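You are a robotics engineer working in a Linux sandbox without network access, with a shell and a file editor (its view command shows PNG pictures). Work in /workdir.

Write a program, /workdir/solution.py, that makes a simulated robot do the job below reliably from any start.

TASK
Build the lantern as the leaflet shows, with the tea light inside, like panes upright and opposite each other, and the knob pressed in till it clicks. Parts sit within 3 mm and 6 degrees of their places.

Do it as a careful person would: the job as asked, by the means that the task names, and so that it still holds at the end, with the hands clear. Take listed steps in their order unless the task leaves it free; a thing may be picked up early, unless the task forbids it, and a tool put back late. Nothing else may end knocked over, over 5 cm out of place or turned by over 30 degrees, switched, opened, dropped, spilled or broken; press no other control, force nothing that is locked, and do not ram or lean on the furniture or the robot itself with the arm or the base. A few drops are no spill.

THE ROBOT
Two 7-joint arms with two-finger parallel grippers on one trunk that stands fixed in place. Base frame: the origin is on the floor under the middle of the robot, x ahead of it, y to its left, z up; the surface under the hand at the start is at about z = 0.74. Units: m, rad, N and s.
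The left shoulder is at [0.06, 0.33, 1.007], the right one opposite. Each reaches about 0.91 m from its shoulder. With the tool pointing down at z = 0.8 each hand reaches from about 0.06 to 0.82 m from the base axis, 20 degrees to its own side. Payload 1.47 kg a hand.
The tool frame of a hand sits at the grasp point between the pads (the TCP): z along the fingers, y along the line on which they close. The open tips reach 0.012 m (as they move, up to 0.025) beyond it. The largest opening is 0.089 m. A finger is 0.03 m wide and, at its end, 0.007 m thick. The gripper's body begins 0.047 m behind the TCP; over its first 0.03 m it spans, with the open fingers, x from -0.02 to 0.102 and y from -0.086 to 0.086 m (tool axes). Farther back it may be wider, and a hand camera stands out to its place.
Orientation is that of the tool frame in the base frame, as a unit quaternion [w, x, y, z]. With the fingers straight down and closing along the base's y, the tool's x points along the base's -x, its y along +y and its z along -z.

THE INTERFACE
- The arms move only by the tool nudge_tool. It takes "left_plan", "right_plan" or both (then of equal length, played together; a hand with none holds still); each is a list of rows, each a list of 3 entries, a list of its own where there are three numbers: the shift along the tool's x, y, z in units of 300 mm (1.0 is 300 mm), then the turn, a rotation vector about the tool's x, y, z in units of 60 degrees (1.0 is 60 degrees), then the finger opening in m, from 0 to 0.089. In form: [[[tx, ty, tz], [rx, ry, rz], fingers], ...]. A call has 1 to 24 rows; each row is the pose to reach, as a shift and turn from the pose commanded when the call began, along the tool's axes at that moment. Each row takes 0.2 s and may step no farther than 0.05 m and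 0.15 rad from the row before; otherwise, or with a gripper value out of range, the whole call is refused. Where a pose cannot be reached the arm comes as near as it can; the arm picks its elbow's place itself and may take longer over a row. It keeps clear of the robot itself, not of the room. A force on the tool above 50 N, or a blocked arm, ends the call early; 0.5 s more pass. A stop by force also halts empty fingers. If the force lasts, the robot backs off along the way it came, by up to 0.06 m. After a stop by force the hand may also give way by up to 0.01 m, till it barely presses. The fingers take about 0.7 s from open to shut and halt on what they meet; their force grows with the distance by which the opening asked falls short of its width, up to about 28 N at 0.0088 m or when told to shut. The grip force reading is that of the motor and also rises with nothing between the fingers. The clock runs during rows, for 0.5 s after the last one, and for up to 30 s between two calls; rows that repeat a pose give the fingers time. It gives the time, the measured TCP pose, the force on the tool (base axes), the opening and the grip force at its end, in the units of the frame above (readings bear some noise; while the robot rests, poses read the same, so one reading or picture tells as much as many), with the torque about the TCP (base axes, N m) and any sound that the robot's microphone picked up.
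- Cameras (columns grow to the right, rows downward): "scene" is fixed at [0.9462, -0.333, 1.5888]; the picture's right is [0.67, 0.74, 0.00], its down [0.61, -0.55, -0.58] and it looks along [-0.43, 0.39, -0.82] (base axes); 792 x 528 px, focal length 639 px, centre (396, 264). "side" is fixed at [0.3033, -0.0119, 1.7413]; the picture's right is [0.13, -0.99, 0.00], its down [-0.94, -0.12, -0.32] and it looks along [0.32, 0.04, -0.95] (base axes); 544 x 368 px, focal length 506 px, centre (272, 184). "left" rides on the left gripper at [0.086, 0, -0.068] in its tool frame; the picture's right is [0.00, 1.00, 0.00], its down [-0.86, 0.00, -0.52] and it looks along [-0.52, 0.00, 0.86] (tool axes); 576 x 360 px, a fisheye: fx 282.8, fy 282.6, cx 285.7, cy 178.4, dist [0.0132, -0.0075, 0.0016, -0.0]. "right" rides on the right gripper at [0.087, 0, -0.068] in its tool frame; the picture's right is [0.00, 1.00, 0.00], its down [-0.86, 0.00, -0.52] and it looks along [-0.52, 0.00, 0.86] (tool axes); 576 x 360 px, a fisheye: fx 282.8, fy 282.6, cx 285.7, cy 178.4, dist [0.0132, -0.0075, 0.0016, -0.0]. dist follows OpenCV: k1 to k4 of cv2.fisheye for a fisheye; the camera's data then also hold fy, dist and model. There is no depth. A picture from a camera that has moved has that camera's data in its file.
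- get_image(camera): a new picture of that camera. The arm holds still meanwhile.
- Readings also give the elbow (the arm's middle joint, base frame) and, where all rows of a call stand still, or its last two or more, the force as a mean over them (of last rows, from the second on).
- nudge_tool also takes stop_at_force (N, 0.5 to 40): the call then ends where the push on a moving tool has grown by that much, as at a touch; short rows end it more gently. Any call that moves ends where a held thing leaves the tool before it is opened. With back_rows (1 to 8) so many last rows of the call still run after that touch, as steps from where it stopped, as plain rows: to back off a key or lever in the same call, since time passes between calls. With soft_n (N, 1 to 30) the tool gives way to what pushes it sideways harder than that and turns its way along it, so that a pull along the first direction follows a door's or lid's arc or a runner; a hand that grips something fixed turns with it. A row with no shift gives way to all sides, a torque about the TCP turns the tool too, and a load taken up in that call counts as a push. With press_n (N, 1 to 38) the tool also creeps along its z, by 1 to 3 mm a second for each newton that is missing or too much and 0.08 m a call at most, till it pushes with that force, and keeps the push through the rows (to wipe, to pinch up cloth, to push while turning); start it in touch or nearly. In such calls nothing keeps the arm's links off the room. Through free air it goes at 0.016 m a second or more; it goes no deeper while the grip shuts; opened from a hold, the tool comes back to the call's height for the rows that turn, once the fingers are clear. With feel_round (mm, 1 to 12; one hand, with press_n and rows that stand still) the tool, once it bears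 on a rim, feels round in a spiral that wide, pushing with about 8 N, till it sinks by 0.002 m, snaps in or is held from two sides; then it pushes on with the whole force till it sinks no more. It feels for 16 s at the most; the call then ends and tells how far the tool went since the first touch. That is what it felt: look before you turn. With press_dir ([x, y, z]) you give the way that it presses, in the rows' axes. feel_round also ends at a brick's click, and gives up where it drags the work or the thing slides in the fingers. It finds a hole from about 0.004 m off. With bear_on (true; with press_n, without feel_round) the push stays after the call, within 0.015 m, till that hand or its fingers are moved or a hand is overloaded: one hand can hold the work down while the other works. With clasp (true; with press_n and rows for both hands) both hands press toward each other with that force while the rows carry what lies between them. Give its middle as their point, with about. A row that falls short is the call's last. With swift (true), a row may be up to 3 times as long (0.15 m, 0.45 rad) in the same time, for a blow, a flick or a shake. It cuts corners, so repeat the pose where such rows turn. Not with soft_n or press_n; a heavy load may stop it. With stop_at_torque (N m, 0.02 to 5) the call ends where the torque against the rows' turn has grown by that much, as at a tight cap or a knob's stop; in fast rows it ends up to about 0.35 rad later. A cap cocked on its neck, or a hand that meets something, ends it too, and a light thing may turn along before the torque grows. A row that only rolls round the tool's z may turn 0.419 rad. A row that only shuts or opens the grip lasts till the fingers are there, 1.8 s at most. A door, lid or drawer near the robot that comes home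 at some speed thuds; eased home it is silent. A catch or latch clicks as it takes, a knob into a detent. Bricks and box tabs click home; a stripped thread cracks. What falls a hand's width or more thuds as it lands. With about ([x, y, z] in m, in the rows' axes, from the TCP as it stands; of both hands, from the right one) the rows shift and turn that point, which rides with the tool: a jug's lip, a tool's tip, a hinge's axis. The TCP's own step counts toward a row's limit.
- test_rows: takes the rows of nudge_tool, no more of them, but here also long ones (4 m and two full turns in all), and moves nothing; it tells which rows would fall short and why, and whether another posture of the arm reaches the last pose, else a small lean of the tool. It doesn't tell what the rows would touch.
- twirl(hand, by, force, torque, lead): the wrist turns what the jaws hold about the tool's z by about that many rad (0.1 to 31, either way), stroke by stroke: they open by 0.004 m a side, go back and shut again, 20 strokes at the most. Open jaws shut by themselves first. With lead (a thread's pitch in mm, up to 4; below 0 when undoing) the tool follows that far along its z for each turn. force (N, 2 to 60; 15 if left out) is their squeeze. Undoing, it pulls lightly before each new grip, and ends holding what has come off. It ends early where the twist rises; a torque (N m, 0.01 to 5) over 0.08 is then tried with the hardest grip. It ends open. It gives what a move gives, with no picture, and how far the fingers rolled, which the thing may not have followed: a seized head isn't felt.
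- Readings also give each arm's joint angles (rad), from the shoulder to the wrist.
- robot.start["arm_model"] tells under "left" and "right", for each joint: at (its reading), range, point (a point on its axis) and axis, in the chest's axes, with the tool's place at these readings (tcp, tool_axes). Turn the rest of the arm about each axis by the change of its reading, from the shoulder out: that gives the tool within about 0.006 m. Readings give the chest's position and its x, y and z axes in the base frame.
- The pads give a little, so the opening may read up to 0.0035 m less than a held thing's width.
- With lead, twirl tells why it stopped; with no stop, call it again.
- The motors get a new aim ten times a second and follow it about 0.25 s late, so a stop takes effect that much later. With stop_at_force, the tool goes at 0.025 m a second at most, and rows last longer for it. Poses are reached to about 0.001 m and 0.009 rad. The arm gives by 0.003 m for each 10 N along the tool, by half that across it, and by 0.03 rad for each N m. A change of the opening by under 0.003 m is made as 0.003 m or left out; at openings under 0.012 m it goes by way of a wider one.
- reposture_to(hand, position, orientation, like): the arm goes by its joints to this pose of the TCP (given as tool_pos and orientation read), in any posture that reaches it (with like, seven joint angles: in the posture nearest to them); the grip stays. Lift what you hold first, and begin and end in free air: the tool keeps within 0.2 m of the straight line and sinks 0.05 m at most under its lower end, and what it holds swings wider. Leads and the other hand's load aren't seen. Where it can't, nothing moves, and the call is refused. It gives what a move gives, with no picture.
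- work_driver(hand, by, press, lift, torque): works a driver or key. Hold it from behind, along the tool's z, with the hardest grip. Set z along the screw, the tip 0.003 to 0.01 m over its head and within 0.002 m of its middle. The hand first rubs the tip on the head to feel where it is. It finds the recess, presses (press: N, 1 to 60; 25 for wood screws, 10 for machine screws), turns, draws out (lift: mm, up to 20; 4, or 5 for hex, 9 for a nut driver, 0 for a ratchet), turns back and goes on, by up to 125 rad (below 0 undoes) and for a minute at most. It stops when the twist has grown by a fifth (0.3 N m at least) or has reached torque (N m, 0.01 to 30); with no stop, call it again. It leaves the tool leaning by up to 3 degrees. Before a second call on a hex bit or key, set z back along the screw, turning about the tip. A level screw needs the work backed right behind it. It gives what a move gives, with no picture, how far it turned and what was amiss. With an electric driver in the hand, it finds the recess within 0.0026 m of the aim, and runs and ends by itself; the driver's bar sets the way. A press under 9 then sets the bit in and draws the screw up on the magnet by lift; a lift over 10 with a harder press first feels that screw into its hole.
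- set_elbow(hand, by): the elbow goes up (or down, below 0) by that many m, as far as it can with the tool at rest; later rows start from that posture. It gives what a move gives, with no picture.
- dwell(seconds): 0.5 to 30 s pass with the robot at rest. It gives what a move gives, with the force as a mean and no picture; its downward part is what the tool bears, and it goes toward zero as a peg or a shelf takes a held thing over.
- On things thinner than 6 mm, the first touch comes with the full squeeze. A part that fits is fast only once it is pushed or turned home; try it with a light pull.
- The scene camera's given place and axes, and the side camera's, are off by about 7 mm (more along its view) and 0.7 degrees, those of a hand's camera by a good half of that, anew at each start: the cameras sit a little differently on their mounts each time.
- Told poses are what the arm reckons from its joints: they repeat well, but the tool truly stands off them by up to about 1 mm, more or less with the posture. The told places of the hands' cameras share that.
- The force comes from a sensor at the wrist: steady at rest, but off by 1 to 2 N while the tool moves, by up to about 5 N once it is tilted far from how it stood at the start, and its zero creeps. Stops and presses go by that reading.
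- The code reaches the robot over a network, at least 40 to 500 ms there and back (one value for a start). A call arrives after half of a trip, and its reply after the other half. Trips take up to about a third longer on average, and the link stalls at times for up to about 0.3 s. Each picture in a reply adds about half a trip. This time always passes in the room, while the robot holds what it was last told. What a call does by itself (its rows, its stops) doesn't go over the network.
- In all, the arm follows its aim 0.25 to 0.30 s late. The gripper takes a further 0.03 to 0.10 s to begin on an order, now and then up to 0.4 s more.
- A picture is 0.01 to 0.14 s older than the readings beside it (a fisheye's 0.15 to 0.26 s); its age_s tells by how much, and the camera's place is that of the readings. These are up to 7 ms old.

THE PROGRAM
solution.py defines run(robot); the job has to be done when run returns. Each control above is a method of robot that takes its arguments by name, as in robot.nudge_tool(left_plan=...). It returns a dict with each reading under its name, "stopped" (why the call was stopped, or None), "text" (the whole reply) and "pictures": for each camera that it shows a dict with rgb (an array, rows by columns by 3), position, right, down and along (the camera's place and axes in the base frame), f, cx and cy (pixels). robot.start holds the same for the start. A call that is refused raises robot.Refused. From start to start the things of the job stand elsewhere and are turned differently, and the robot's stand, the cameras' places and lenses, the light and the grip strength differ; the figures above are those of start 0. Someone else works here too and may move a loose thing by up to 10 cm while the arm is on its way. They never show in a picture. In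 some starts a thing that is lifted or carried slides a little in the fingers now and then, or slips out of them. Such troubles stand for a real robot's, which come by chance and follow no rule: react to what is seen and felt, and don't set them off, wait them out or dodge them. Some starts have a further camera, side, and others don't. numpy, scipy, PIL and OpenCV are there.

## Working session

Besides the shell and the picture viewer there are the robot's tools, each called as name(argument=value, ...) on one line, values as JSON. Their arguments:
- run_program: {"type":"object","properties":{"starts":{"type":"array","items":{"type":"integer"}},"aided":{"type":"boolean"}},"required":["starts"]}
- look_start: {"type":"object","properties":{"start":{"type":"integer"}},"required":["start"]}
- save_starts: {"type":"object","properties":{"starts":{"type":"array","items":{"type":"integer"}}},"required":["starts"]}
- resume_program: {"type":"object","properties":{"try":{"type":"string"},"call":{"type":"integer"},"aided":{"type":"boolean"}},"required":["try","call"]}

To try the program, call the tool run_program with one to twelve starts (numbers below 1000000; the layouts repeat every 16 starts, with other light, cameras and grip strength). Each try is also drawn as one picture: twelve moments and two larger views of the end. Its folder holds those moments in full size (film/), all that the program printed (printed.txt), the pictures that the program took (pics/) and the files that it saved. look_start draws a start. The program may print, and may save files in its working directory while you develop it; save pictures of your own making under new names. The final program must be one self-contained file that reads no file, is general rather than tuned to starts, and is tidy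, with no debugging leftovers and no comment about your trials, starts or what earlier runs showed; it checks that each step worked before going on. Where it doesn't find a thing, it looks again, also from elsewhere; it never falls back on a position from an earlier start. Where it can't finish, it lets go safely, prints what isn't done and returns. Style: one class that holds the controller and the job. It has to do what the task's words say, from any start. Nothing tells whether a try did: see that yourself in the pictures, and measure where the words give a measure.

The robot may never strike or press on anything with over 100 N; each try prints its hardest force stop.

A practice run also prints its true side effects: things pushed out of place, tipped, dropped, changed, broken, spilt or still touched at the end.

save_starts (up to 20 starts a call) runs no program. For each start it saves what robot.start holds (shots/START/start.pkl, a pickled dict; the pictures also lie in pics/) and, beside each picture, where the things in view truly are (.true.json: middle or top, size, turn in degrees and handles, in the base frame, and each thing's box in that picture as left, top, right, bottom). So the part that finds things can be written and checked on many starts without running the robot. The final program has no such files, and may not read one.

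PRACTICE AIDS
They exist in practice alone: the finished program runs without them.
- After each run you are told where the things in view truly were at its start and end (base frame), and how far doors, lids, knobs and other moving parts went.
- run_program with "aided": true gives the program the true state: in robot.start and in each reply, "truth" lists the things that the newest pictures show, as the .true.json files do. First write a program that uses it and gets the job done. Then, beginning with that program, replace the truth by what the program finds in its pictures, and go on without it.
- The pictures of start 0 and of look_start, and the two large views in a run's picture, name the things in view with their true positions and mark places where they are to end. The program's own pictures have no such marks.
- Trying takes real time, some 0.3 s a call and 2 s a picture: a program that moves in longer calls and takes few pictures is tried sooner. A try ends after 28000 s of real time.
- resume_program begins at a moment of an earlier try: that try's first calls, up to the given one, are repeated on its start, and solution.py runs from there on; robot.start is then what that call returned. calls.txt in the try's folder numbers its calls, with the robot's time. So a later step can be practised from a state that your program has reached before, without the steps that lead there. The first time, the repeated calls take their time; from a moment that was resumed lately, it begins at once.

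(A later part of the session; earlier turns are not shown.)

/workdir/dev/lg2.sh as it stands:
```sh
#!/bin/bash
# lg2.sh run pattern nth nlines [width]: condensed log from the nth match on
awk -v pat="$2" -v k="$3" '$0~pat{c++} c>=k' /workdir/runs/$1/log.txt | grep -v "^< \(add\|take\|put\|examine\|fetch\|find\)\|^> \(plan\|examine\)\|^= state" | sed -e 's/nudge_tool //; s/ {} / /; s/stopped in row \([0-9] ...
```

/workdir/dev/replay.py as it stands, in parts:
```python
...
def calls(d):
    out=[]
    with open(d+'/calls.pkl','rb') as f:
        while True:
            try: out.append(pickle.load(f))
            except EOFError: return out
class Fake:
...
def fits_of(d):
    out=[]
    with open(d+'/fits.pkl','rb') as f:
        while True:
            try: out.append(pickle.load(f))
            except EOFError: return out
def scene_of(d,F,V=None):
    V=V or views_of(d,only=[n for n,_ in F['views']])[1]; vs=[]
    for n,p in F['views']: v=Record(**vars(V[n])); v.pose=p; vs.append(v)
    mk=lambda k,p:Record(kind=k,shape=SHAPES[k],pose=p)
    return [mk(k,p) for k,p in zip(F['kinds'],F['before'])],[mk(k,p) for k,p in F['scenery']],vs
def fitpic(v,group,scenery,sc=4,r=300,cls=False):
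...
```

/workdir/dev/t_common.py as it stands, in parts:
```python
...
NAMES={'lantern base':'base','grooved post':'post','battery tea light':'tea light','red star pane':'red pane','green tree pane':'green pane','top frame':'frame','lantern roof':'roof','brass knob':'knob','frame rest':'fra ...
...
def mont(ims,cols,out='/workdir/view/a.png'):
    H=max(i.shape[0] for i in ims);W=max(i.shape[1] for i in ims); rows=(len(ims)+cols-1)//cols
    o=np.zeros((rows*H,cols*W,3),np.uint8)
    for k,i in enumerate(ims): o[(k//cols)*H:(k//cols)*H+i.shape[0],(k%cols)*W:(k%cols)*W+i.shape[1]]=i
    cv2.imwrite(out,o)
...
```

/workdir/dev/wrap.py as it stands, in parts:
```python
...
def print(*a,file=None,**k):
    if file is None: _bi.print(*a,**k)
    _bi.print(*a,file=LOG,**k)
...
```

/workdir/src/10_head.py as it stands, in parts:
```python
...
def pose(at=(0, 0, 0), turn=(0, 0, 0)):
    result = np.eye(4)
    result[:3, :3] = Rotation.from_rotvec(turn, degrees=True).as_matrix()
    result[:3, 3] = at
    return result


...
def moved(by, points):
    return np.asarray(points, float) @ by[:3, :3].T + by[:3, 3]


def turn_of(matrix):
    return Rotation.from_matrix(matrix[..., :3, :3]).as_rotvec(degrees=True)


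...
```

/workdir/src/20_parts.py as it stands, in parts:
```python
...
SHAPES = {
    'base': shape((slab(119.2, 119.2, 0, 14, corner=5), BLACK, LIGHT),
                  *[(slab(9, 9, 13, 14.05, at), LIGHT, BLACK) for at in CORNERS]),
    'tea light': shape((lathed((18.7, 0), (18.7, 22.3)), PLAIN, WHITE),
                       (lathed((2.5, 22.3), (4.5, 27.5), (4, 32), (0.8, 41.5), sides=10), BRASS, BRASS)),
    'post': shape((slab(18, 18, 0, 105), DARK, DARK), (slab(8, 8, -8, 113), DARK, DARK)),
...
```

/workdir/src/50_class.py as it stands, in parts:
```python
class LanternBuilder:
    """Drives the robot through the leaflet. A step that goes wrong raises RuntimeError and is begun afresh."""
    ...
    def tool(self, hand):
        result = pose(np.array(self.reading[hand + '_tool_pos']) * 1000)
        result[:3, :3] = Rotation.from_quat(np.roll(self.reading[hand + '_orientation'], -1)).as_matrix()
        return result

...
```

View /workdir/runs/024_start78/film.png

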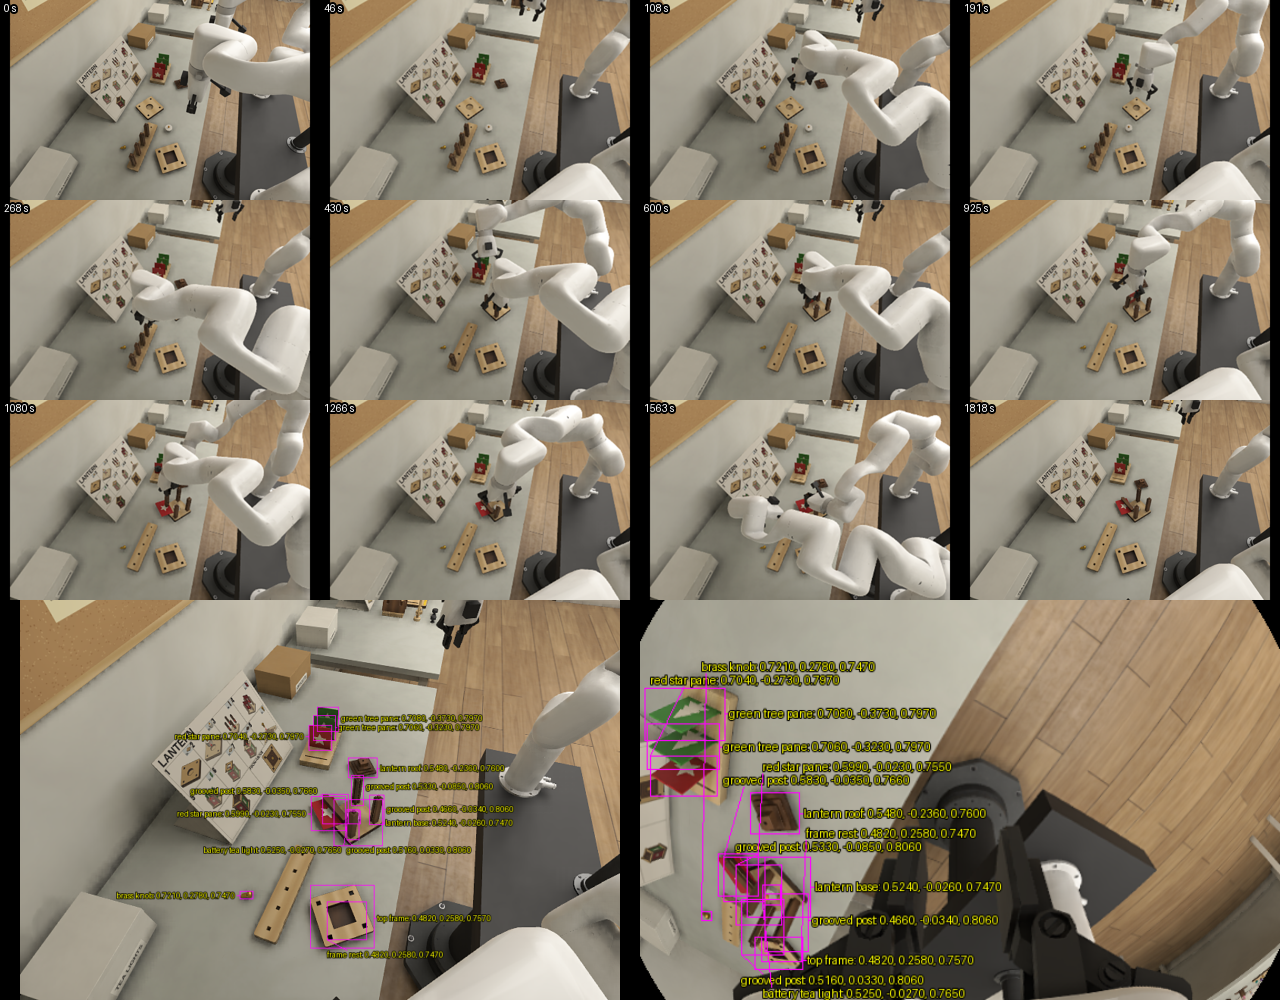

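```bash
cd /workdir; dev/lg2.sh 024_start72 "> put .*red pane" 1 120 160
```

```text
> put ['right', 'red pane']
#240 right n=14 p=[568.9 -16.1 983.1] w=3.0 F=[-0.1, 0.0, 0.0] 
#241 left n=14 p=[528.6 209.6 1019.8] w=88.8 F=[0.7, 0.4, 0.3] 
#242 #243  fit base+ v=1 q=0.92 at [562.24 26.87 738.54] ERR [0.23 0.87 -1.44] yaw 0.1 tilt 0.1/0
 fit base+ v=1 q=0.91 at [563.4 26.01 739.01] ERR [1.38 0.01 -0.97] yaw -0.3 tilt 0.2/0
 fit post v=2 q=0.96 at [526.21 -20.36 752.48] ERR [-0.61 0.5 -1.02] yaw 0.2 tilt 0.2/0
 fit post v=2 q=0.86 at [609.99 -9.03 752.61] ERR [-0.24 0.8 -0.89] yaw 0.8 tilt 0.3/0
 fit red pane v=2 q=0.83 at [568.25 -15.71 885.19] ERR [-0.64 -0.16 -0.81] yaw 0.8 tilt 0.5/0
#244 right n=5 p=[568.7 -14.3 966.5] w=3.0 F=[0.1, -0.1, 0.1] 
#245 right n=24 {saf4} p=[568. -14.3 887.9] w=3.0 F=[0.1, -0.1, -0.4] 
#246 right n=12 {saf4} p=[568.6 -14.7 871.1] w=3.0 F=[-0.2, -0.1, -0.1] 
height -1.4
#247 right n=3 p=[568.6 -14.7 871.3] w=12.9 F=[-0.1, 0.0, 0.0] 
#248 right n=6 p=[567.9 -14.5 911.5] w=12.9 F=[0.1, -0.1, -0.1] 
#249 #250  fit base+ v=1 q=0.86 at [562.21 26.85 738.31] ERR [0.2 0.85 -1.66] yaw 0.1 tilt 0.1/0
 fit base+ v=1 q=0.77 at [563.43 25.94 739.04] ERR [1.41 -0.07 -0.93] yaw -0.3 tilt 0.2/0
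 fit red pane v=2 q=0.39 at [568.79 -15.32 751.92] ERR [1.14 0.8 -2.09] yaw -0.7 tilt 0.7/0
placed red pane 0.39 [0.6 -0.7 -0.3]
 fit post v=2 q=0.61 at [526.26 -20.9 752.52] ERR [6.32 1.51 -1.98] yaw -0.0 tilt 0.5/7
 fit post v=2 q=0.82 at [610.09 -9.19 751.95] ERR [-0.05 0.67 -1.55] yaw -0.4 tilt 0.2/0
 fit post v=2 q=0.85 at [598.03 74.06 752.36] ERR [-0.02 0.06 -1.14] yaw -0.7 tilt 0.0/0
 fit post v=2 q=0.89 at [513.78 62.72 752.67] ERR [-0.99 0.59 -0.83] yaw 1.0 tilt 0.3/0
> fetch ['red pane']
#251 left n=15 p=[368.6 539. 1059.8] w=88.8 F=[0.1, -0.2, -0.3] 
#252 right n=17 p=[648.8 -209.3 901.9] w=88.4 F=[-0.2, 0.2, -0.4] 
#253 #254 right n=24 p=[650.7 -196.2 900.5] w=88.4 F=[0.2, 0.1, -0.3] 
#255 right n=2 p=[650.7 -196.3 900.6] w=88.4 F=[0.0, -0.2, 0.0] 
#256  fit red pane v=2 q=0.92 at [647.11 -213.93 744.54] ERR [-0.01 0.77 -0.48] yaw 0.3 tilt 1.4/2
< plan 0.8s ('right', 23, 3, 180, 22, 1, 0)
> take ['red pane']
#257 right n=3 p=[650.6 -196.2 900.6] w=23.3 F=[0.0, -0.1, 0.0] 
#258 right n=15 p=[646.9 -217.1 880.5] w=23.3 F=[0.0, -0.2, 0.1] 
#259  fit red pane v=1 q=0.86 at [646.5 -213.17 744.5] ERR [-0.87 0.97 -0.54] yaw 0.7 tilt 2.1/2
 fit red pane v=3 q=0.77 at [647.13 -213.63 744.63] ERR [-0.01 0.83 -0.4] yaw 0.3 tilt 1.7/2
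#260 right n=2 p=[646.5 -217.4 871.] w=23.3 F=[-0.1, -0.3, -0.1] 
#261 right n=10 {saf5} p=[647.3 -217.2 841.] w=23.3 F=[-0.2, -0.3, 0.2] 
#262 right n=3 p=[647.4 -217.2 841.2] w=3.0 F=[-0.3, -0.5, 0.3] 
#263 right n=7 p=[647.3 -216.3 875.9] w=3.0 F=[0.1, -0.2, -0.5] 
> put ['right', 'red pane']
#264 right n=17 p=[556.8 69.4 981.1] w=3.0 F=[-0.1, -0.1, -0.1] 
#265 left n=13 p=[515.7 293.3 1016.6] w=88.8 F=[0.6, 0.3, 0.3] 
#266 #267  fit base+ v=1 q=0.82 at [562. 26.13 738.75] ERR [0. 0.13 -1.22] yaw 0.1 tilt 0.0/0
 fit base+ v=1 q=0.81 at [563.17 26.11 739.58] ERR [1.15 0.11 -0.4] yaw -0.0 tilt 0.2/0
 fit post v=2 q=0.90 at [597.82 73.48 752.78] ERR [-0.16 -0.46 -0.72] yaw 0.5 tilt 0.1/0
 fit post v=2 q=0.93 at [513.63 62.21 753.16] ERR [-1.24 0.16 -0.34] yaw -0.1 tilt 0.2/0
 fit red pane v=2 q=0.76 at [556.23 67.2 884.45] ERR [-0.55 -1.55 -0.55] yaw 2.7 tilt 0.4/0
#268 right n=5 p=[556.6 69.7 965.4] w=3.0 F=[-0.3, -0.2, -0.3] 
#269 right n=4 p=[556.6 69.8 965.1] w=3.0 F=[-0.1, -0.1, -0.4] 
#270 right n=4 p=[554.8 70.4 964.5] w=3.0 F=[-0.1, -0.1, -0.2] 
#271 right n=4 p=[556.5 70. 965.5] w=3.0 F=[-0.2, -0.4, -0.4] 
#272 right n=24 {saf4} p=[556. 69.9 886.] w=3.0 F=[0.0, -0.5, -0.1] 
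#273 right n=12 {saf4} p=[556.4 69.8 870.9] w=3.0 F=[-0.1, -0.3, -0.4] 
height -0.6
#274 right n=3 p=[556.4 69.8 870.8] w=12.9 F=[-0.1, -0.4, -0.2] 
#275 right n=6 p=[556. 70. 910.8] w=12.9 F=[-0.2, -0.6, -0.1] 
#276 #277  fit base+ v=1 q=0.66 at [561.58 25.63 738.71] ERR [-0.43 -0.36 -1.26] yaw 0.1 tilt 0.0/0
 fit base+ v=1 q=0.36 at [561.76 25.46 738.88] ERR [-0.24 -0.53 -1.1] yaw 0.7 tilt 0.1/0
 fit red pane v=2 q=0.55 at [557.56 68.12 756.63] ERR [-2.16 -0.73 -0.4] yaw 2.3 tilt 1.9/1
placed red pane 0.55 [2. 0.6 3.9]
> fetch ['red pane']
#278 right n=23 p=[369.5 -539.8 1059.7] w=12.9 F=[0.1, 0.2, -0.2] 
#279 left n=11 p=[552.4 86.9 912.6] w=88.8 F=[0.3, 0.3, -0.5] 
#280 #281 left n=24 p=[558.5 49.4 920.1] w=88.8 F=[-0.4, 0.2, 0.0] 
#282 left n=3 p=[558.7 48.6 911.2] w=88.8 F=[-0.4, 0.3, -0.3] 
#283 #284 left n=8 p=[550.2 95.8 909.8] w=88.8 F=[0.3, 0.2, -0.3] 
#285 #286 left n=19 p=[571.1 80. 912.1] w=88.8 F=[0.0, 0.0, 0.0] 
#287  fit red pane v=4 q=0.80 at [558.84 69.51 756.94] ERR [-0.09 0.71 -0.07] yaw 0.3 tilt 1.1/1
< plan 1.0s ('left', 22, 3, 180, 22, 1, 0)
> take ['red pane']
#288 left n=3 p=[571.1 80.1 912.2] w=22.9 F=[0.0, 0.0, 0.0] 
#289 left n=8 p=[555.7 70.8 893.6] w=22.9 F=[-0.1, 0.2, -0.3] 
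#290  fit red pane v=1 q=0.13 at [558.58 69.45 756.97] ERR [-0.35 0.65 -0.04] yaw 0.2 tilt 1.1/1
Setback: the red pane is not where it was seen.
> survey []
#291 left n=3 p=[555.7 70.8 893.7] w=30.7 F=[0.2, 0.2, -0.4] 
#292 left n=8 p=[555.4 70.4 943.9] w=30.7 F=[-0.1, 0.1, -0.6] 
#293 left n=19 p=[370.8 539.9 1059.8] w=30.7 F=[0.1, -0.2, -0.6] 
#294 left n=18 p=[621.1 121.1 1036.2] w=88.4 F=[0.0, 0.1, -0.5] 
#295 #296 left n=13 p=[504. 161.5 952.4] w=88.4 F=[0.4, 0.1, -0.5] 
#297 #298 left n=24 p=[542.4 -5.5 956.9] w=88.4 F=[-0.2, 0.2, -0.4] 
#299 left n=7 p=[539.3 -36.7 952.1] w=88.4 F=[-0.4, 0.0, -0.4] 
#300 #301 left n=11 p=[456.6 31.2 952.4] w=88.4 F=[0.0, 0.1, -0.7] 
#302 #303 left n=16 p=[598.3 -3.5 1035.8] w=88.4 F=[-0.1, -0.1, -0.6] 
#304 > find_lantern []
 fit base+ v=5 q=0.61 at [562.5 26.66 739.51] ERR [0.48 0.66 -0.46] yaw -0.1 tilt 0.1/0
 fit post v=5 q=0.80 at [526.45 -20.61 753.48] ERR [-0.61 0.33 -0.02] yaw -0.8 tilt 0.1/0
 fit post v=5 q=0.85 at [609.9 -9.38 753.65] ERR [-0.24 0.58 0.15] yaw -0.6 tilt 0.2/0
 fit post v=5 q=0.65 at [599.02 74.22 754.6] ERR [0.39 0.24 -0.43] yaw 0.4 tilt 8.2/8
 fit post v=5 q=0.46 at [513.13 62.41 754.68] ERR [2.72 2.5 0.12] yaw -0.0 tilt 2.9/8
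 fit post v=5 q=0.85 at [598.98 74.28 754.85] ERR [0.46 0.27 -0.19] yaw 0.3 tilt 8.3/8
 fit red pane v=5 q=0.82 at [559.1 69.58 756.62] ERR [0.09 0.95 -0.39] yaw 0.3 tilt 1.2/1
 fit frame v=5 q=0.98 at [494.8 298.74 753.72] ERR [-0.21 0.73 0.22] yaw 0.2 tilt 0.1/0
 fit knob v=5 q=0.89 at [686.75 114.88 745.68] ERR [0.48 0.99 0.56] yaw 4.2 tilt 78.0/79
> take_stock []
< survey 5.3s 
> fetch ['post']
#305 left n=10 p=[600.9 78. 912.] w=88.4 F=[-0.5, 0.3, -0.3] 
#306 #307 left n=16 p=[610.1 93.8 910.] w=88.4 F=[0.0, 0.1, -0.1] 
#308 #309 left n=24 p=[603.3 56.2 929.9] w=88.4 F=[-0.4, -0.1, -0.5] 
#310 left n=4 p=[602.6 56.3 909.5] w=88.4 F=[-0.2, -0.2, -0.4] 
#311 #312 left n=14 p=[612.6 76. 911.7] w=88.4 F=[-0.1, -0.1, -0.5] 
#313  fit post v=4 q=0.75 at [598.62 74.25 754.38] ERR [0.16 0.59 -0.68] yaw -0.2 tilt 8.4/8
< plan 0.9s ('left', 3, 18, 0, 0, 8, 0)
> take ['post']
#314 left n=3 p=[612.6 76. 911.8] w=33.7 F=[-0.1, -0.2, -0.3] 
#315 left n=24 p=[617.6 79.4 932.4] w=33.7 F=[-0.3, 0.2, -0.5] 
#316 left n=6 p=[618.3 77.7 892.7] w=33.7 F=[-0.6, 0.0, -0.3] 
#317  fit post v=1 q=0.75 at [598.68 74.12 754.43] ERR [0.28 0.09 -0.63] yaw -0.9 tilt 8.4/8
 fit post v=5 q=0.79 at [598.42 74.25 754.49] ERR [0.01 0.28 -0.57] yaw -2.7 tilt 8.4/8
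#318 left n=2 p=[617.6 77.3 882.7] w=33.7 F=[-0.2, -0.1, -0.3] 
#319 left n=10 {saf5} p=[612.9 76.2 853.8] w=33.7 F=[-0.4, -0.1, -0.4] 
#320 left n=3 p=[612.5 75.8 853.7] w=18.1 F=[-1.0, -0.6, 0.2] 
#321 left n=24 p=[612.9 75.4 988.3] w=18.1 F=[-0.4, 0.0, -0.4] 
> put ['left', 'post']
#322 left n=13 p=[598. 73.7 881.9] w=18.1 F=[-0.2, -0.1, 0.3] 
#323 right n=21 p=[668.8 -47.5 917.4] w=88.8 F=[-0.4, -0.5, -0.3] 
#324 #325  fit base+ v=1 q=0.17 at [559.86 30.44 739.91] ERR [0.86 -3.56 -0.07] yaw 0.4 tilt 0.0/0
 fit base+ v=1 q=0.38 at [559.47 33.2 739.66] ERR [0.5 -0.78 -0.31] yaw 1.1 tilt 0.3/0
Setback: the lantern is not where it was seen.
> survey []
```

```bash
cd /workdir/dev; cat > t8.py <<'E'
from replay import *
d='/workdir/runs/024_start72'; F=fits_of(d)
ims=[]
for n in (243,267):
    for f in [f for f in F if f['n']==n and f['kinds']==['red pane']][:1]:
        g,sc,vs=scene_of(d,f); 
        T=vs[0].tool
        print(n,'grip before',(inv(T)@f['before'][0])[:3,3],turn_of(inv(T)@f['before'][0]),'after',(inv(T)@f['after'][0])[:3,3],turn_of(inv(f['before'][0])@f['after'][0]))
        g[0].pose=f['after'][0]
        for v in vs: ims.append(fitpic(v,g+[t for t in sc if t.kind in('post',) and norm(t.pose[:2,3]-g[0].pose[:2,3])<100],sc,3,400))
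mont(ims,2)
E
python t8.py; cat ../src/20_parts.py; sed -n 1,140p ../src/30_vision.py
```

```text
243 grip before [-0.39 -0.   96.32] [ -0.   179.98  -0.  ] after [-0.73  0.02 98.01] [-0.28 -0.15  1.21]
267 grip before [-0.7   0.   96.64] [ -0.   179.95   0.  ] after [-0.66  1.73 96.76] [-0.1  -0.09  2.91]
# The parts. Each has its origin in the middle of the face that it stands on in the lantern.
CORNERS = [(-42, -42), (42, -42), (42, 42), (-42, 42)]
SHAPES = {
    'base': shape((slab(119.2, 119.2, 0, 14, corner=5), BLACK, LIGHT),
                  *[(slab(9, 9, 13, 14.05, at), LIGHT, BLACK) for at in CORNERS]),
    'tea light': shape((lathed((18.7, 0), (18.7, 22.3)), PLAIN, WHITE),
                       (lathed((2.5, 22.3), (4.5, 27.5), (4, 32), (0.8, 41.5), sides=10), BRASS, BRASS)),
    'post': shape((slab(18, 18, 0, 105), DARK, DARK), (slab(8, 8, -8, 113), DARK, DARK)),
    'red pane': shape((slab(73, 3, 0, 104), RED, RED)),
    'green pane': shape((slab(73, 3, 0, 104), GREEN, GREEN)),
    'frame': shape(*[(moved(yawed(90 * k), slab(118.8, 31.9, 0, 7, (0, 43.45), 0)), BLACK, LIGHT) for k in range(4)],
                   *[(slab(10, 10, -0.05, 7.05, at), LIGHT, BLACK) for at in CORNERS]),
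    'roof': shape((slab(52, 52, -6, 0), DARK, DARK), (slab(71.6, 71.6, 0, 6, corner=2), DARK, DARK),
                  (slab(57.6, 57.6, 6, 12, corner=2), DARK, DARK), (slab(43, 43, 12, 18, corner=2), DARK, DARK),
                  (slab(26, 26, 18, 34), DARK, DARK), (lathed((3.1, 33), (3.1, 34.05), sides=8), DARK, BLACK)),
    'knob': shape((lathed((1.7, -6), (2.4, -5), (2.4, 0), sides=10), BRASS, BRASS),
                  (lathed((5.5, 0), (5.5, 15), sides=16), BRASS, BRASS),
                  (lathed((7, 14), (9, 16), (9, 21.5), (6.5, 24), sides=16), BRASS, BRASS)),
    'post block': shape((slab(256, 56, 0, 16, corner=3), LIGHT, LIGHT)),
    'pane block': shape((slab(200, 100, 0, 23, corner=3), LIGHT, LIGHT)),
    'frame rest': shape((slab(110, 110, 0, 13), BLACK, BLACK)),
}


FINGER = shape((slab(30, 7, -19, 0, (0, 3.5)), BLACK, BLACK), (slab(30, 12.5, -43, -19, (0, 6.25)), BLACK, BLACK),
               (slab(30, 16, -43, -42, (0, 8)) + slab(30, 43, -70, -62, (0, 21.5)), BLACK, BLACK))
PALM = shape((slab(42, 104, -80, -47), BLACK, BLACK), (slab(84, 116, -160, -75, corner=20), BLACK, BLACK),
             (slab(32, 50, -135, -80, (-50, 0)), BLACK, BLACK), (lathed((52, -300), (52, -160), sides=8), BLACK, BLACK))
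CAMERA = shape((slab(84, 70, -115, -47, (62, 0)), BLACK, BLACK))


def gripper(tool, opening, camera=True):
    finger = pose((0, opening / 2, finger_tip(opening)))
    pieces = [(FINGER, tool @ finger), (FINGER, tool @ yawed(180) @ finger), (PALM, tool)] + [(CAMERA, tool)] * camera
    return [Record(shape=form, pose=where) for form, where in pieces]


def sigmoid(x):
    return 1 / (1 + np.exp(-np.clip(x, -30, 30)))


def read_colours(view, rgb):
    """Gives a view its picture, balanced on the table's colour, and each pixel's likeness to each material."""
    height, width = rgb.shape[:2]
    eye = view.pose[:3, 3]
    rays = rays_of(view, np.stack(np.mgrid[1:height:3, 1:width:3][::-1], -1))
    hidden = np.isfinite(cast(view.rig, eye, rays.reshape(-1, 3))[0]).reshape(rays.shape[:2])
    hidden |= rays @ view.pose[:3, 2] < 0.5
    ground = eye + rays * ((TABLE - eye[2]) / np.minimum(rays[..., 2:], -0.01))
    smooth = cv2.GaussianBlur(rgb.astype(np.float32), (0, 0), 0.8) + 0.5
    logs = np.log(smooth[1::3, 1::3])
    chroma, tint = logs[..., ::2] - logs[..., 1:2], np.array([0.02, -0.1])
    bare = ~hidden & (logs[..., 1] > np.percentile(logs[..., 1], 90) - 0.9)
    near = bare & (abs(ground[..., 0] - 570) < 200) & (abs(ground[..., 1]) < 600)
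    for window in (0.11, 0.05, 0.03):
        alike = norm(chroma - tint, axis=-1) < window
        alike &= near if (near & alike).sum() > 300 else bare
        tint = np.median(chroma[alike], 0) if alike.any() else tint
    table = np.exp((np.median(logs[..., 1][alike]) if alike.any() else 5) + np.insert(tint, 1, 0)).astype(np.float32)
    view.image = rgb / table
    view.hidden = cv2.resize(ndimage.binary_dilation(hidden).astype(np.uint8), (width, height)) > 0
    logs = np.log(smooth / table + 0.05)
    level = logs[..., 1]
    r, b = logs[..., 0] - level, logs[..., 2] - level
    red, green = sigmoid((r + 0.55 * b - 0.27) / 0.025), sigmoid((-r - 0.15 * b - 0.07) / 0.015)
    brass = sigmoid((-b - 0.39) / 0.03) * sigmoid((level + 0.95) / 0.08) * (1 - green)
    wood = sigmoid((r - 0.3 * b - 0.125) / 0.018) * (1 - red) * (1 - green) * (1 - brass)
    pale = sigmoid((level - 3 * b - 3.45 * r + 0.48) / 0.08)
    black = sigmoid((-level - 1.75) / 0.12)
    plain = np.clip(1 - wood - red - green - brass, 0, 1) * sigmoid((level + 1) / 0.1)
    weight = cv2.resize(plain, None, fx=0.25, fy=0.25, interpolation=cv2.INTER_AREA) + 1e-4
    around = cv2.GaussianBlur(weight * cv2.resize(level, weight.shape[::-1]), (0, 0), 7) / cv2.GaussianBlur(weight, (0, 0), 7)
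    white = plain * sigmoid((level - cv2.resize(around, (width, height)) + 3 * (r + b) - 0.14) / 0.05)
    view.belief = np.stack([wood * pale, wood * (1 - pale) * (1 - black), red, green, white, brass, plain, black], -1)


def in_picture(view, pixels, margin=4):
    return ((pixels > margin) & (pixels < np.array(view.image.shape[1::-1]) - 1 - margin)).all(-1)


def look_up(table, pixels, *channel):
    columns = np.clip(pixels[..., 0].round().astype(int), 0, table.shape[1] - 1)
    return table[(np.clip(pixels[..., 1].round().astype(int), 0, table.shape[0] - 1), columns, *channel)]


def expected_edges(view, thing, scenery):
    """The edge samples of a thing that part two materials in a view: points, normals and the two colours."""
    eye, edges = view.pose[:3, 3], thing.shape.edges
    sight = moved(inv(thing.pose), eye) - edges[:, :3]
    first, second = (sight * edges[:, 6:9]).sum(1) > 0, (sight * edges[:, 9:12]).sum(1) > 0
    edges = edges[(first != second) | (first & (edges[:, 12] != edges[:, 13]))]
    points = moved(thing.pose, edges[:, :3])
    pixels = project(view, points)
    along = project(view, moved(thing.pose, edges[:, :3] + 0.2 * edges[:, 3:6])) - pixels
    keep = in_picture(view, pixels, 6)
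    points, pixels, normals = points[keep], pixels[keep], unit(along[keep])[:, ::-1] * (1, -1)
    probes = pixels[:, None] + np.array([0, -2.0, -0.5, 0.5, 2.0])[:, None] * normals[:, None]
    depth, colour = (a.reshape(-1, 5) for a in cast(scenery + view.rig, eye, rays_of(view, probes).reshape(-1, 3)))
    keep = ((depth[:, 0] > norm(points - eye, axis=1) - 0.7) & (colour[:, 1] == colour[:, 2])
            & (colour[:, 3] == colour[:, 4]) & (colour[:, 2] != colour[:, 3]) & (colour[:, 2:4].min(1) < PLAIN))
    return points[keep], normals[keep], colour[keep, 2:4]


def trace_edges(view, pixels, normals, colours, reach):
    """Seeks each edge along its normal: the offset in pixels, its likeness to the one expected, its bright side."""
    steps = np.arange(-reach - 2, reach + 2.1, 0.5)
    line = pixels[:, None] + steps[:, None] * normals[:, None]
    profile = sum(sample(view.image, line + k * normals[:, None, ::-1] * (1, -1)) for k in (-1, 0, 1)) / 3
    slope = ndimage.gaussian_filter1d(profile, 1.3, axis=1, order=1, mode='nearest')
    strength = norm(slope, axis=2)
    before, after = (look_up(view.belief, line, colours[:, k:k + 1]) for k in (0, 1))
    known = colours < PLAIN
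    likeness = np.maximum((before[:, :-8] - before[:, 8:]) * known[:, :1], (after[:, 8:] - after[:, :-8]) * known[:, 1:])
    middle = strength[:, 4:-4]
    peaks = (middle >= strength[:, 3:-5]) & (middle >= strength[:, 5:-3])
    score = np.clip(likeness, 0, 1) * peaks * np.sqrt(middle) * np.exp(-0.5 * (steps[4:-4] / (reach + 1)) ** 2)
    rows, best = np.arange(len(pixels)), score.argmax(1)
    a, b, c = (strength[rows, best + k] for k in (3, 4, 5))
    offset = steps[best + 4] + 0.25 * np.clip((a - c) / np.minimum(a - 2 * b + c, -1e-9), -1, 1)
    return offset, (likeness * peaks)[rows, best], np.sign(slope[rows, best + 4].sum(1))


def fit(group, scenery, views, spread, reaches=(6, 3, 2), axes=None, mount=None):
    """Moves a group of things as one until their edges lie on those in the views.

    spread is the doubt about the present pose: shifts and turns in the given axes. With mount, the
    camera's seat on the hand is adjusted as well. Returns the share of edge samples that agree.
    """
    if axes is None:
        axes = pose(moved(group[0].pose, group[0].shape.middle))
    scenery = group + [thing for thing in scenery if not among(thing, group)]
    starts = [inv(axes) @ thing.pose for thing in group]
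    stiffness = 1 / np.r_[spread, 0.3, (4, 4, 8, 0.8, 0.8, 0.8) if mount is not None else [1e-6] * 6] ** 2
    state, support = np.zeros(13), 0.0
    for reach in reaches:
        centre, marks = axes @ pose(state[:3], state[3:6]), []
        for view in views:
            found = [expected_edges(view, thing, scenery) for thing in group]
            points, normals, colours = (np.concatenate(column) for column in zip(*found))
            if len(points) > 3:
                pixels = project(view, points)
                offset, likeness, bright = trace_edges(view, pixels, normals, colours, reach)
                marks.append((view, moved(inv(centre), points), normals, (pixels * normals).sum(1) + offset,
                              np.clip(likeness * 2 - 0.3, 0, 1), bright))
        if not marks:
            return 0.0
        for scale in np.geomspace(reach / 2, reach / 5, 4):
            matrix, vector, agree = np.diag(stiffness), -stiffness * state, []
            for view, local, normals, seen, trust, bright in marks:
                points = moved(centre, local)
                across = (project(view, points + 0.1 * np.eye(4, 3, -1)[:, None]) * normals).sum(2)
                miss, gradient = seen - across[0] - state[6] * bright, (across[1:] - across[0]).T / 0.1
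                levers = [np.radians(np.cross(points - about[:3, 3], gradient)) for about in (centre, view.pose)]
                rows = np.c_[gradient @ axes[:3, :3], levers[0] @ axes[:3, :3], bright,
                             -gradient @ view.pose[:3, :3], -levers[1] @ view.pose[:3, :3]]
                weight = trust / (1 + (miss / scale) ** 2) ** 1.5 * min(1, 25 / len(miss)) / 0.2 ** 2
                matrix += rows.T @ (rows * weight[:, None])
                vector += rows.T @ (miss * weight)
                agree.append((trust > 0.3) & (abs(miss) < 1.1))
            state += np.linalg.solve(matrix, vector)
            centre, support = axes @ pose(state[:3], state[3:6]), np.concatenate(agree)
            for view in views if mount is not None else ():
                view.pose = view.told @ mount @ pose(state[7:10], state[10:])
        for thing, start in zip(group, starts):
```

View /workdir/view/a.png

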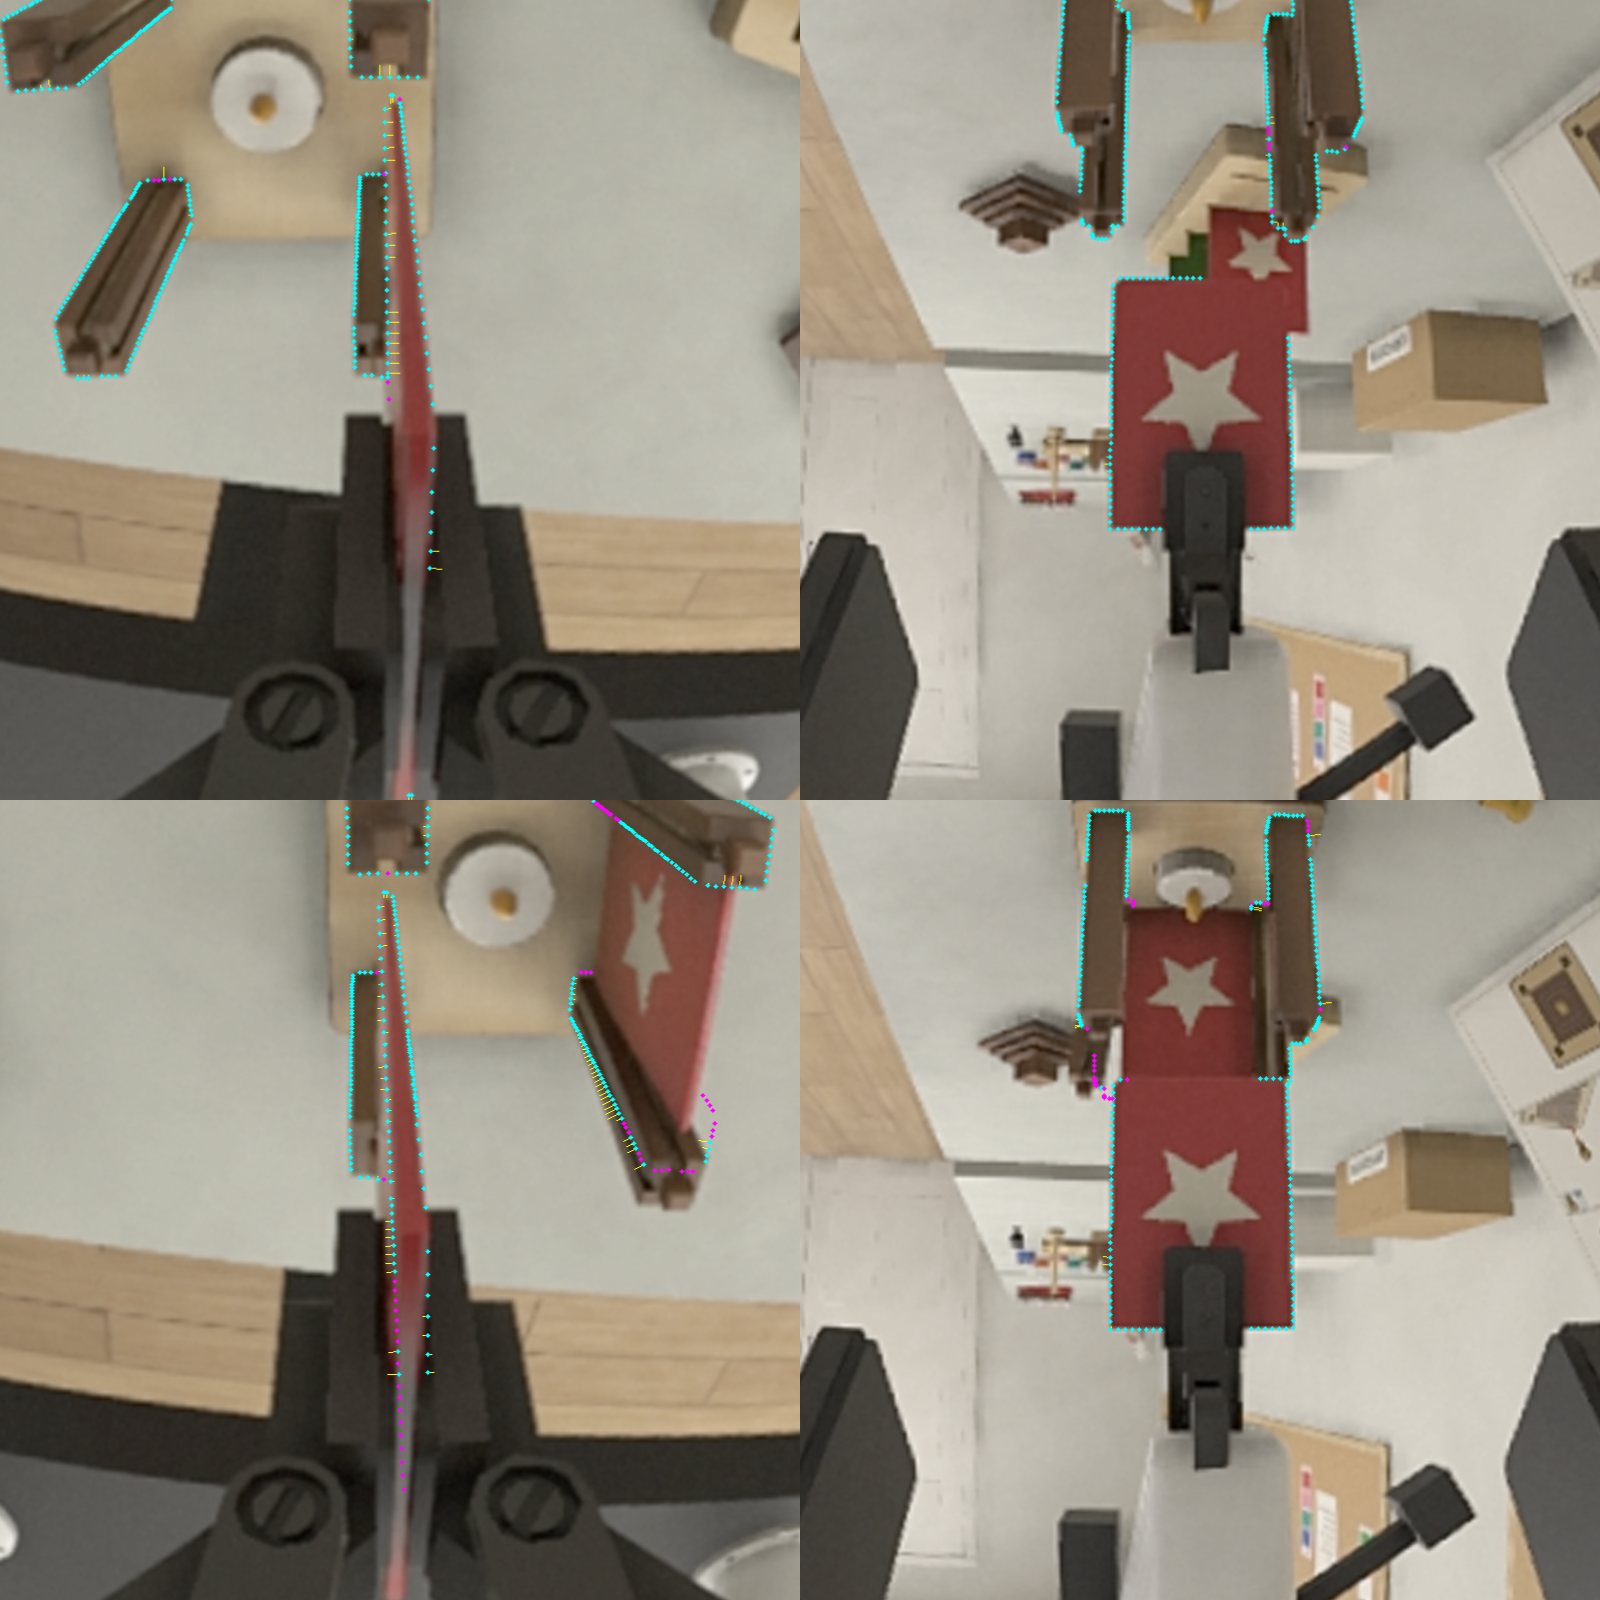

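```bash
cd /workdir/dev; cat > t9.py <<'E'
from replay import *
import collections
R=collections.defaultdict(list)
for d in sorted(glob.glob('/workdir/runs/02[124]_*')):
    try: F=fits_of(d)
    except Exception as e: continue
    C=calls(d); b=LanternBuilder(Fake(C[0][2])); seen=set(); row=collections.defaultdict(list); last=None
    for f in F:
        if tuple(f['spread'])==(1,0.4,5,0.4,2,0.4) and f['n'] not in seen:
            seen.add(f['n']); n=f['views'][0][0]; h=C[n][1]['camera']; k=n
            while 'left_tool_pos' not in C[k][2] or isinstance(C[k][2],str): k-=1
            b.reading=C[k][2]; T=b.tool(h); g0,g1=inv(T)@f['before'][0],inv(T)@f['after'][0]
            if abs(g0[1,3])>0.05 and f['kinds'][0] not in('frame',): continue
            tw=turn_of(f['after'][0]@inv(f['before'][0]))[2]
            kind=f['kinds'][0].split()[-1]
            row[h[0]+' '+kind].append((g1[1,3]-g0[1,3],tw,norm((g1-g0)[[0,2],3]),f['q'])); R[kind].append(row[h[0]+' '+kind][-1])
    print(d[-11:],' | '.join(k+' '+' '.join(f'{x[0]:.1f}/{x[1]:.1f}' for x in v[:4]) for k,v in sorted(row.items()) if k[2:] in('post','pane','roof')))
for k,v in R.items():
    v=np.array(v); print(k,len(v),'y rms',np.sqrt((v[:,0]**2).mean()).round(2),'yaw rms',np.sqrt((v[:,1]**2).mean()).round(2),'slides',np.sort(v[:,2])[::-1][:10].round(1))
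E
python t9.py
```

```text
021_start54 l post 0.6/0.0 0.6/0.4 0.0/0.4 0.8/-0.1 | l roof 1.0/-0.1 | r pane 0.1/0.1 0.4/0.0 0.2/-0.1 0.4/0.0
021_start57 l post 0.4/-0.1 -0.4/0.2 -0.3/0.1 -0.6/0.3 | r pane 0.2/0.4 0.7/0.0 0.7/0.2 0.8/0.1 | r roof 0.1/-0.2
021_start58 l post 0.7/-0.0 -0.1/-0.2 0.7/0.3 0.0/-0.3 | l roof 0.6/-0.1 | r pane -0.7/-0.0 -0.6/-0.0 0.3/0.3 0.4/0.3
021_start63 l pane 1.4/-0.0 | l post 0.2/0.3 0.1/0.0 0.7/-0.0 1.3/-0.0 | r pane -1.0/-0.0 -0.5/0.2 -0.6/-0.6 | r roof -0.5/0.0
022_start64 l post 0.5/0.3 0.2/-0.1 0.4/-0.4 0.8/-0.6 | l roof -0.1/-0.3 | r pane 0.2/-0.7 0.1/-0.6 0.8/-0.1 0.6/-0.8
022_start65 l pane -0.2/-1.2 0.7/-0.1 | l post -0.1/-0.7 -0.4/-0.2 0.6/-0.3 -0.3/0.4 | r pane -0.1/0.1 0.5/0.3 | r post 0.5/-0.2 | r roof -0.1/-0.3
022_start66 l post -0.1/0.3 0.9/-0.0 -0.5/0.0 0.2/0.2 | l roof 0.3/0.3 | r pane 0.2/-0.2 0.2/0.1 0.0/0.0 -0.6/-0.5
022_start67 l pane 0.1/-0.7 | l post 0.7/-0.1 0.3/-0.4 0.3/-0.2 0.1/0.3 | r pane -0.4/-0.6 0.2/-0.2 0.5/0.4 | r roof 0.7/-0.1
022_start68 l pane 0.6/-0.3 | l post -0.2/-0.3 0.2/0.1 -0.7/-0.3 0.5/-0.0 | l roof 0.2/-0.2 | r pane 0.3/0.8 0.7/1.4 -0.0/0.1
022_start69 l post -0.1/0.2 0.1/0.0 1.0/-0.3 0.8/-0.5 | r pane -0.0/0.0 -0.0/0.2 0.1/0.2 0.2/-0.0 | r roof 0.4/-0.0 0.2/0.2
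022_start70 l post -0.5/-0.2 -0.5/0.2 0.5/0.2 -0.8/-0.2 | r pane 0.2/0.4 -0.6/0.2 -0.3/-0.0 -0.4/-0.3 | r roof 0.5/0.1
022_start71 l post -0.4/0.4 -0.4/0.3 1.2/-0.1 1.0/-0.1 | r pane -0.3/0.0 0.0/-0.1 -0.8/0.2 -0.9/-0.2 | r roof -0.5/0.1
024_start72 l post -0.2/-0.2 0.8/0.4 -0.2/0.3 1.0/-0.3 | r pane 0.0/1.2 1.7/2.9 | r post -0.5/-0.0
024_start73 l post 0.3/-0.6 -0.1/0.7 0.3/-0.2 0.1/0.1 | r pane 0.3/0.0 0.4/-0.3 0.9/-0.0 0.8/0.5 | r roof -0.0/-0.1
024_start74 l post 0.2/0.4 -0.1/0.3 0.0/0.3 -0.3/-0.5 | r pane 0.5/0.1 0.7/0.1 0.2/0.3 0.6/0.1 | r roof 0.0/-0.1
024_start75 l post 0.8/0.0 1.2/-0.3 0.2/-0.4 -0.4/-0.1 | r pane -0.9/-1.0 -0.4/-1.0 0.3/-0.2 0.1/-0.2 | r roof -0.0/0.1
024_start76 l post -0.2/-0.1 0.2/-0.2 0.7/0.0 -0.5/0.0 | r pane 0.6/0.1 0.2/0.3 0.1/0.3 0.7/-0.1 | r roof 0.0/0.0
024_start77 l post 0.3/0.3 0.0/0.1 -0.3/0.6 0.2/-0.2 | r pane -0.6/0.4 -0.0/0.1 -0.0/0.4 -0.2/0.3 | r roof 0.3/0.2
024_start78 l post 0.8/-0.2 0.5/-0.3 0.2/-0.3 0.8/0.3 | r post -0.3/-0.0 -0.6/0.1
024_start79 l pane -0.8/0.7 | l post -0.3/0.2 -0.0/-0.7 -0.7/0.2 -0.8/0.1 | r pane -0.0/-0.1 -0.2/0.1 0.3/0.4 | r roof 0.3/-0.0
light 20 y rms 0.42 yaw rms 0.02 slides [5.1 2.3 2.3 2.2 2.2 2.1 2.  1.9 1.9 1.9]
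post 94 y rms 0.54 yaw rms 0.29 slides [16.3  9.5  7.3  5.5  5.4  2.4  2.3  2.1  2.1  2. ]
pane 74 y rms 0.54 yaw rms 0.54 slides [22.3 16.8 16.  13.8 13.4 10.1  8.3  7.1  6.   5.5]
frame 92 y rms 0.3 yaw rms 0.1 slides [2.6 2.  1.8 1.7 1.5 1.5 1.1 1.  0.9 0.9]
roof 19 y rms 0.4 yaw rms 0.16 slides [5.6 3.2 2.  2.  1.9 1.9 1.9 1.9 1.4 1.2]
knob 20 y rms 0.52 yaw rms 0.05 slides [3.8 3.  2.5 2.5 2.3 2.1 2.  1.9 1.4 1.3]
```

```bash
cd /workdir/dev; cat > t9.py <<'E'
from replay import *
import collections
R=collections.defaultdict(list); INV={v:k for k,v in NAMES.items()}
def tr(T,kind,p):
    c=[t for t in T if t['name']==INV[kind]]
    if not c: return None
    t=min(c,key=lambda t:norm(np.array(t['centre'])*1000-p)); return t if norm(np.array(t['centre'])*1000-p)<25 else None
for d in sorted(glob.glob('/workdir/runs/02[124]_*')):
    F=fits_of(d); C=calls(d); b=LanternBuilder(Fake(C[0][2])); seen=set()
    for i,f in enumerate(F):
        if tuple(f['spread'])==(1,0.4,5,0.4,2,0.4) and f['n'] not in seen:
            seen.add(f['n']); n=f['views'][0][0]; h=C[n][1]['camera']; k=n
            while 'left_tool_pos' not in C[k][2] or isinstance(C[k][2],str): k-=1
            b.reading=C[k][2]; T=b.tool(h); kind=f['kinds'][0]; g0=inv(T)@f['before'][0]
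            if abs(g0[1,3])>0.05: continue
            TT=(C[n][2].get('truth') or [])+(C[n+1][2].get('truth') or [] if C[n+1][0]=='get_image' else []); mid=SHAPES[kind].middle
            t=tr(TT,kind,moved(f['after'][0],mid))
            if t is None: continue
            ref=[(k_,p) for k_,p in f['scenery'] if k_=='base' or (k_=='post' and abs(p[2,3]-754)<3 and kind.endswith('pane'))]
            base=[p for k_,p in ref if k_=='base'][0]; errs=[]
            for k_,p in ref:
                if norm((p-base)[:2,3])>70 or (kind.endswith('pane') and norm((p-f['after'][0])[:2,3])>50): continue
                u=tr(TT,k_,moved(p,SHAPES[k_].middle))
                if u: errs.append(moved(p,SHAPES[k_].middle)-np.array(u['centre'])*1000)
            if not errs: continue
            e=np.mean(errs,0); y=T[:3,1]; c=np.array(t['centre'])*1000
            yw=lambda P:(np.degrees(np.arctan2(P[1,0],P[0,0]))-t['yaw']+45)%90-45
            R[kind.split()[-1]].append(((moved(f['before'][0],mid)-c-e)@y,(moved(f['after'][0],mid)-c-e)@y,yw(f['before'][0]),yw(f['after'][0])))
for k,v in R.items():
    v=np.array(v); v=v[abs(v[:,:2]).max(1)<4]; rms=lambda x:np.sqrt((x**2).mean()).round(2)
    print(k,len(v),'y: kin',rms(v[:,0]),'mean',v[:,0].mean().round(2),'vis',rms(v[:,1]),'mean',v[:,1].mean().round(2),'blend',[rms(v[:,0]*(1-s)+v[:,1]*s) for s in(.25,.5,.75)],'yaw kin',rms(v[:,2]),'vis',rms(v[:,3]))
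E
python t9.py
```

```text
light 20 y: kin 0.44 mean -0.12 vis 0.53 mean -0.04 blend [np.float64(0.43), np.float64(0.44), np.float64(0.48)] yaw kin 22.75 vis 22.75
post 94 y: kin 0.73 mean -0.14 vis 0.6 mean 0.08 blend [np.float64(0.67), np.float64(0.62), np.float64(0.6)] yaw kin 0.5 vis 0.51
pane 74 y: kin 0.55 mean -0.14 vis 0.48 mean -0.05 blend [np.float64(0.49), np.float64(0.46), np.float64(0.45)] yaw kin 0.32 vis 0.62
roof 19 y: kin 0.76 mean -0.24 vis 0.75 mean -0.06 blend [np.float64(0.73), np.float64(0.72), np.float64(0.73)] yaw kin 0.36 vis 0.36
knob 20 y: kin 1.13 mean 0.06 vis 1.04 mean 0.08 blend [np.float64(1.08), np.float64(1.06), np.float64(1.04)] yaw kin 20.19 vis 20.21
```

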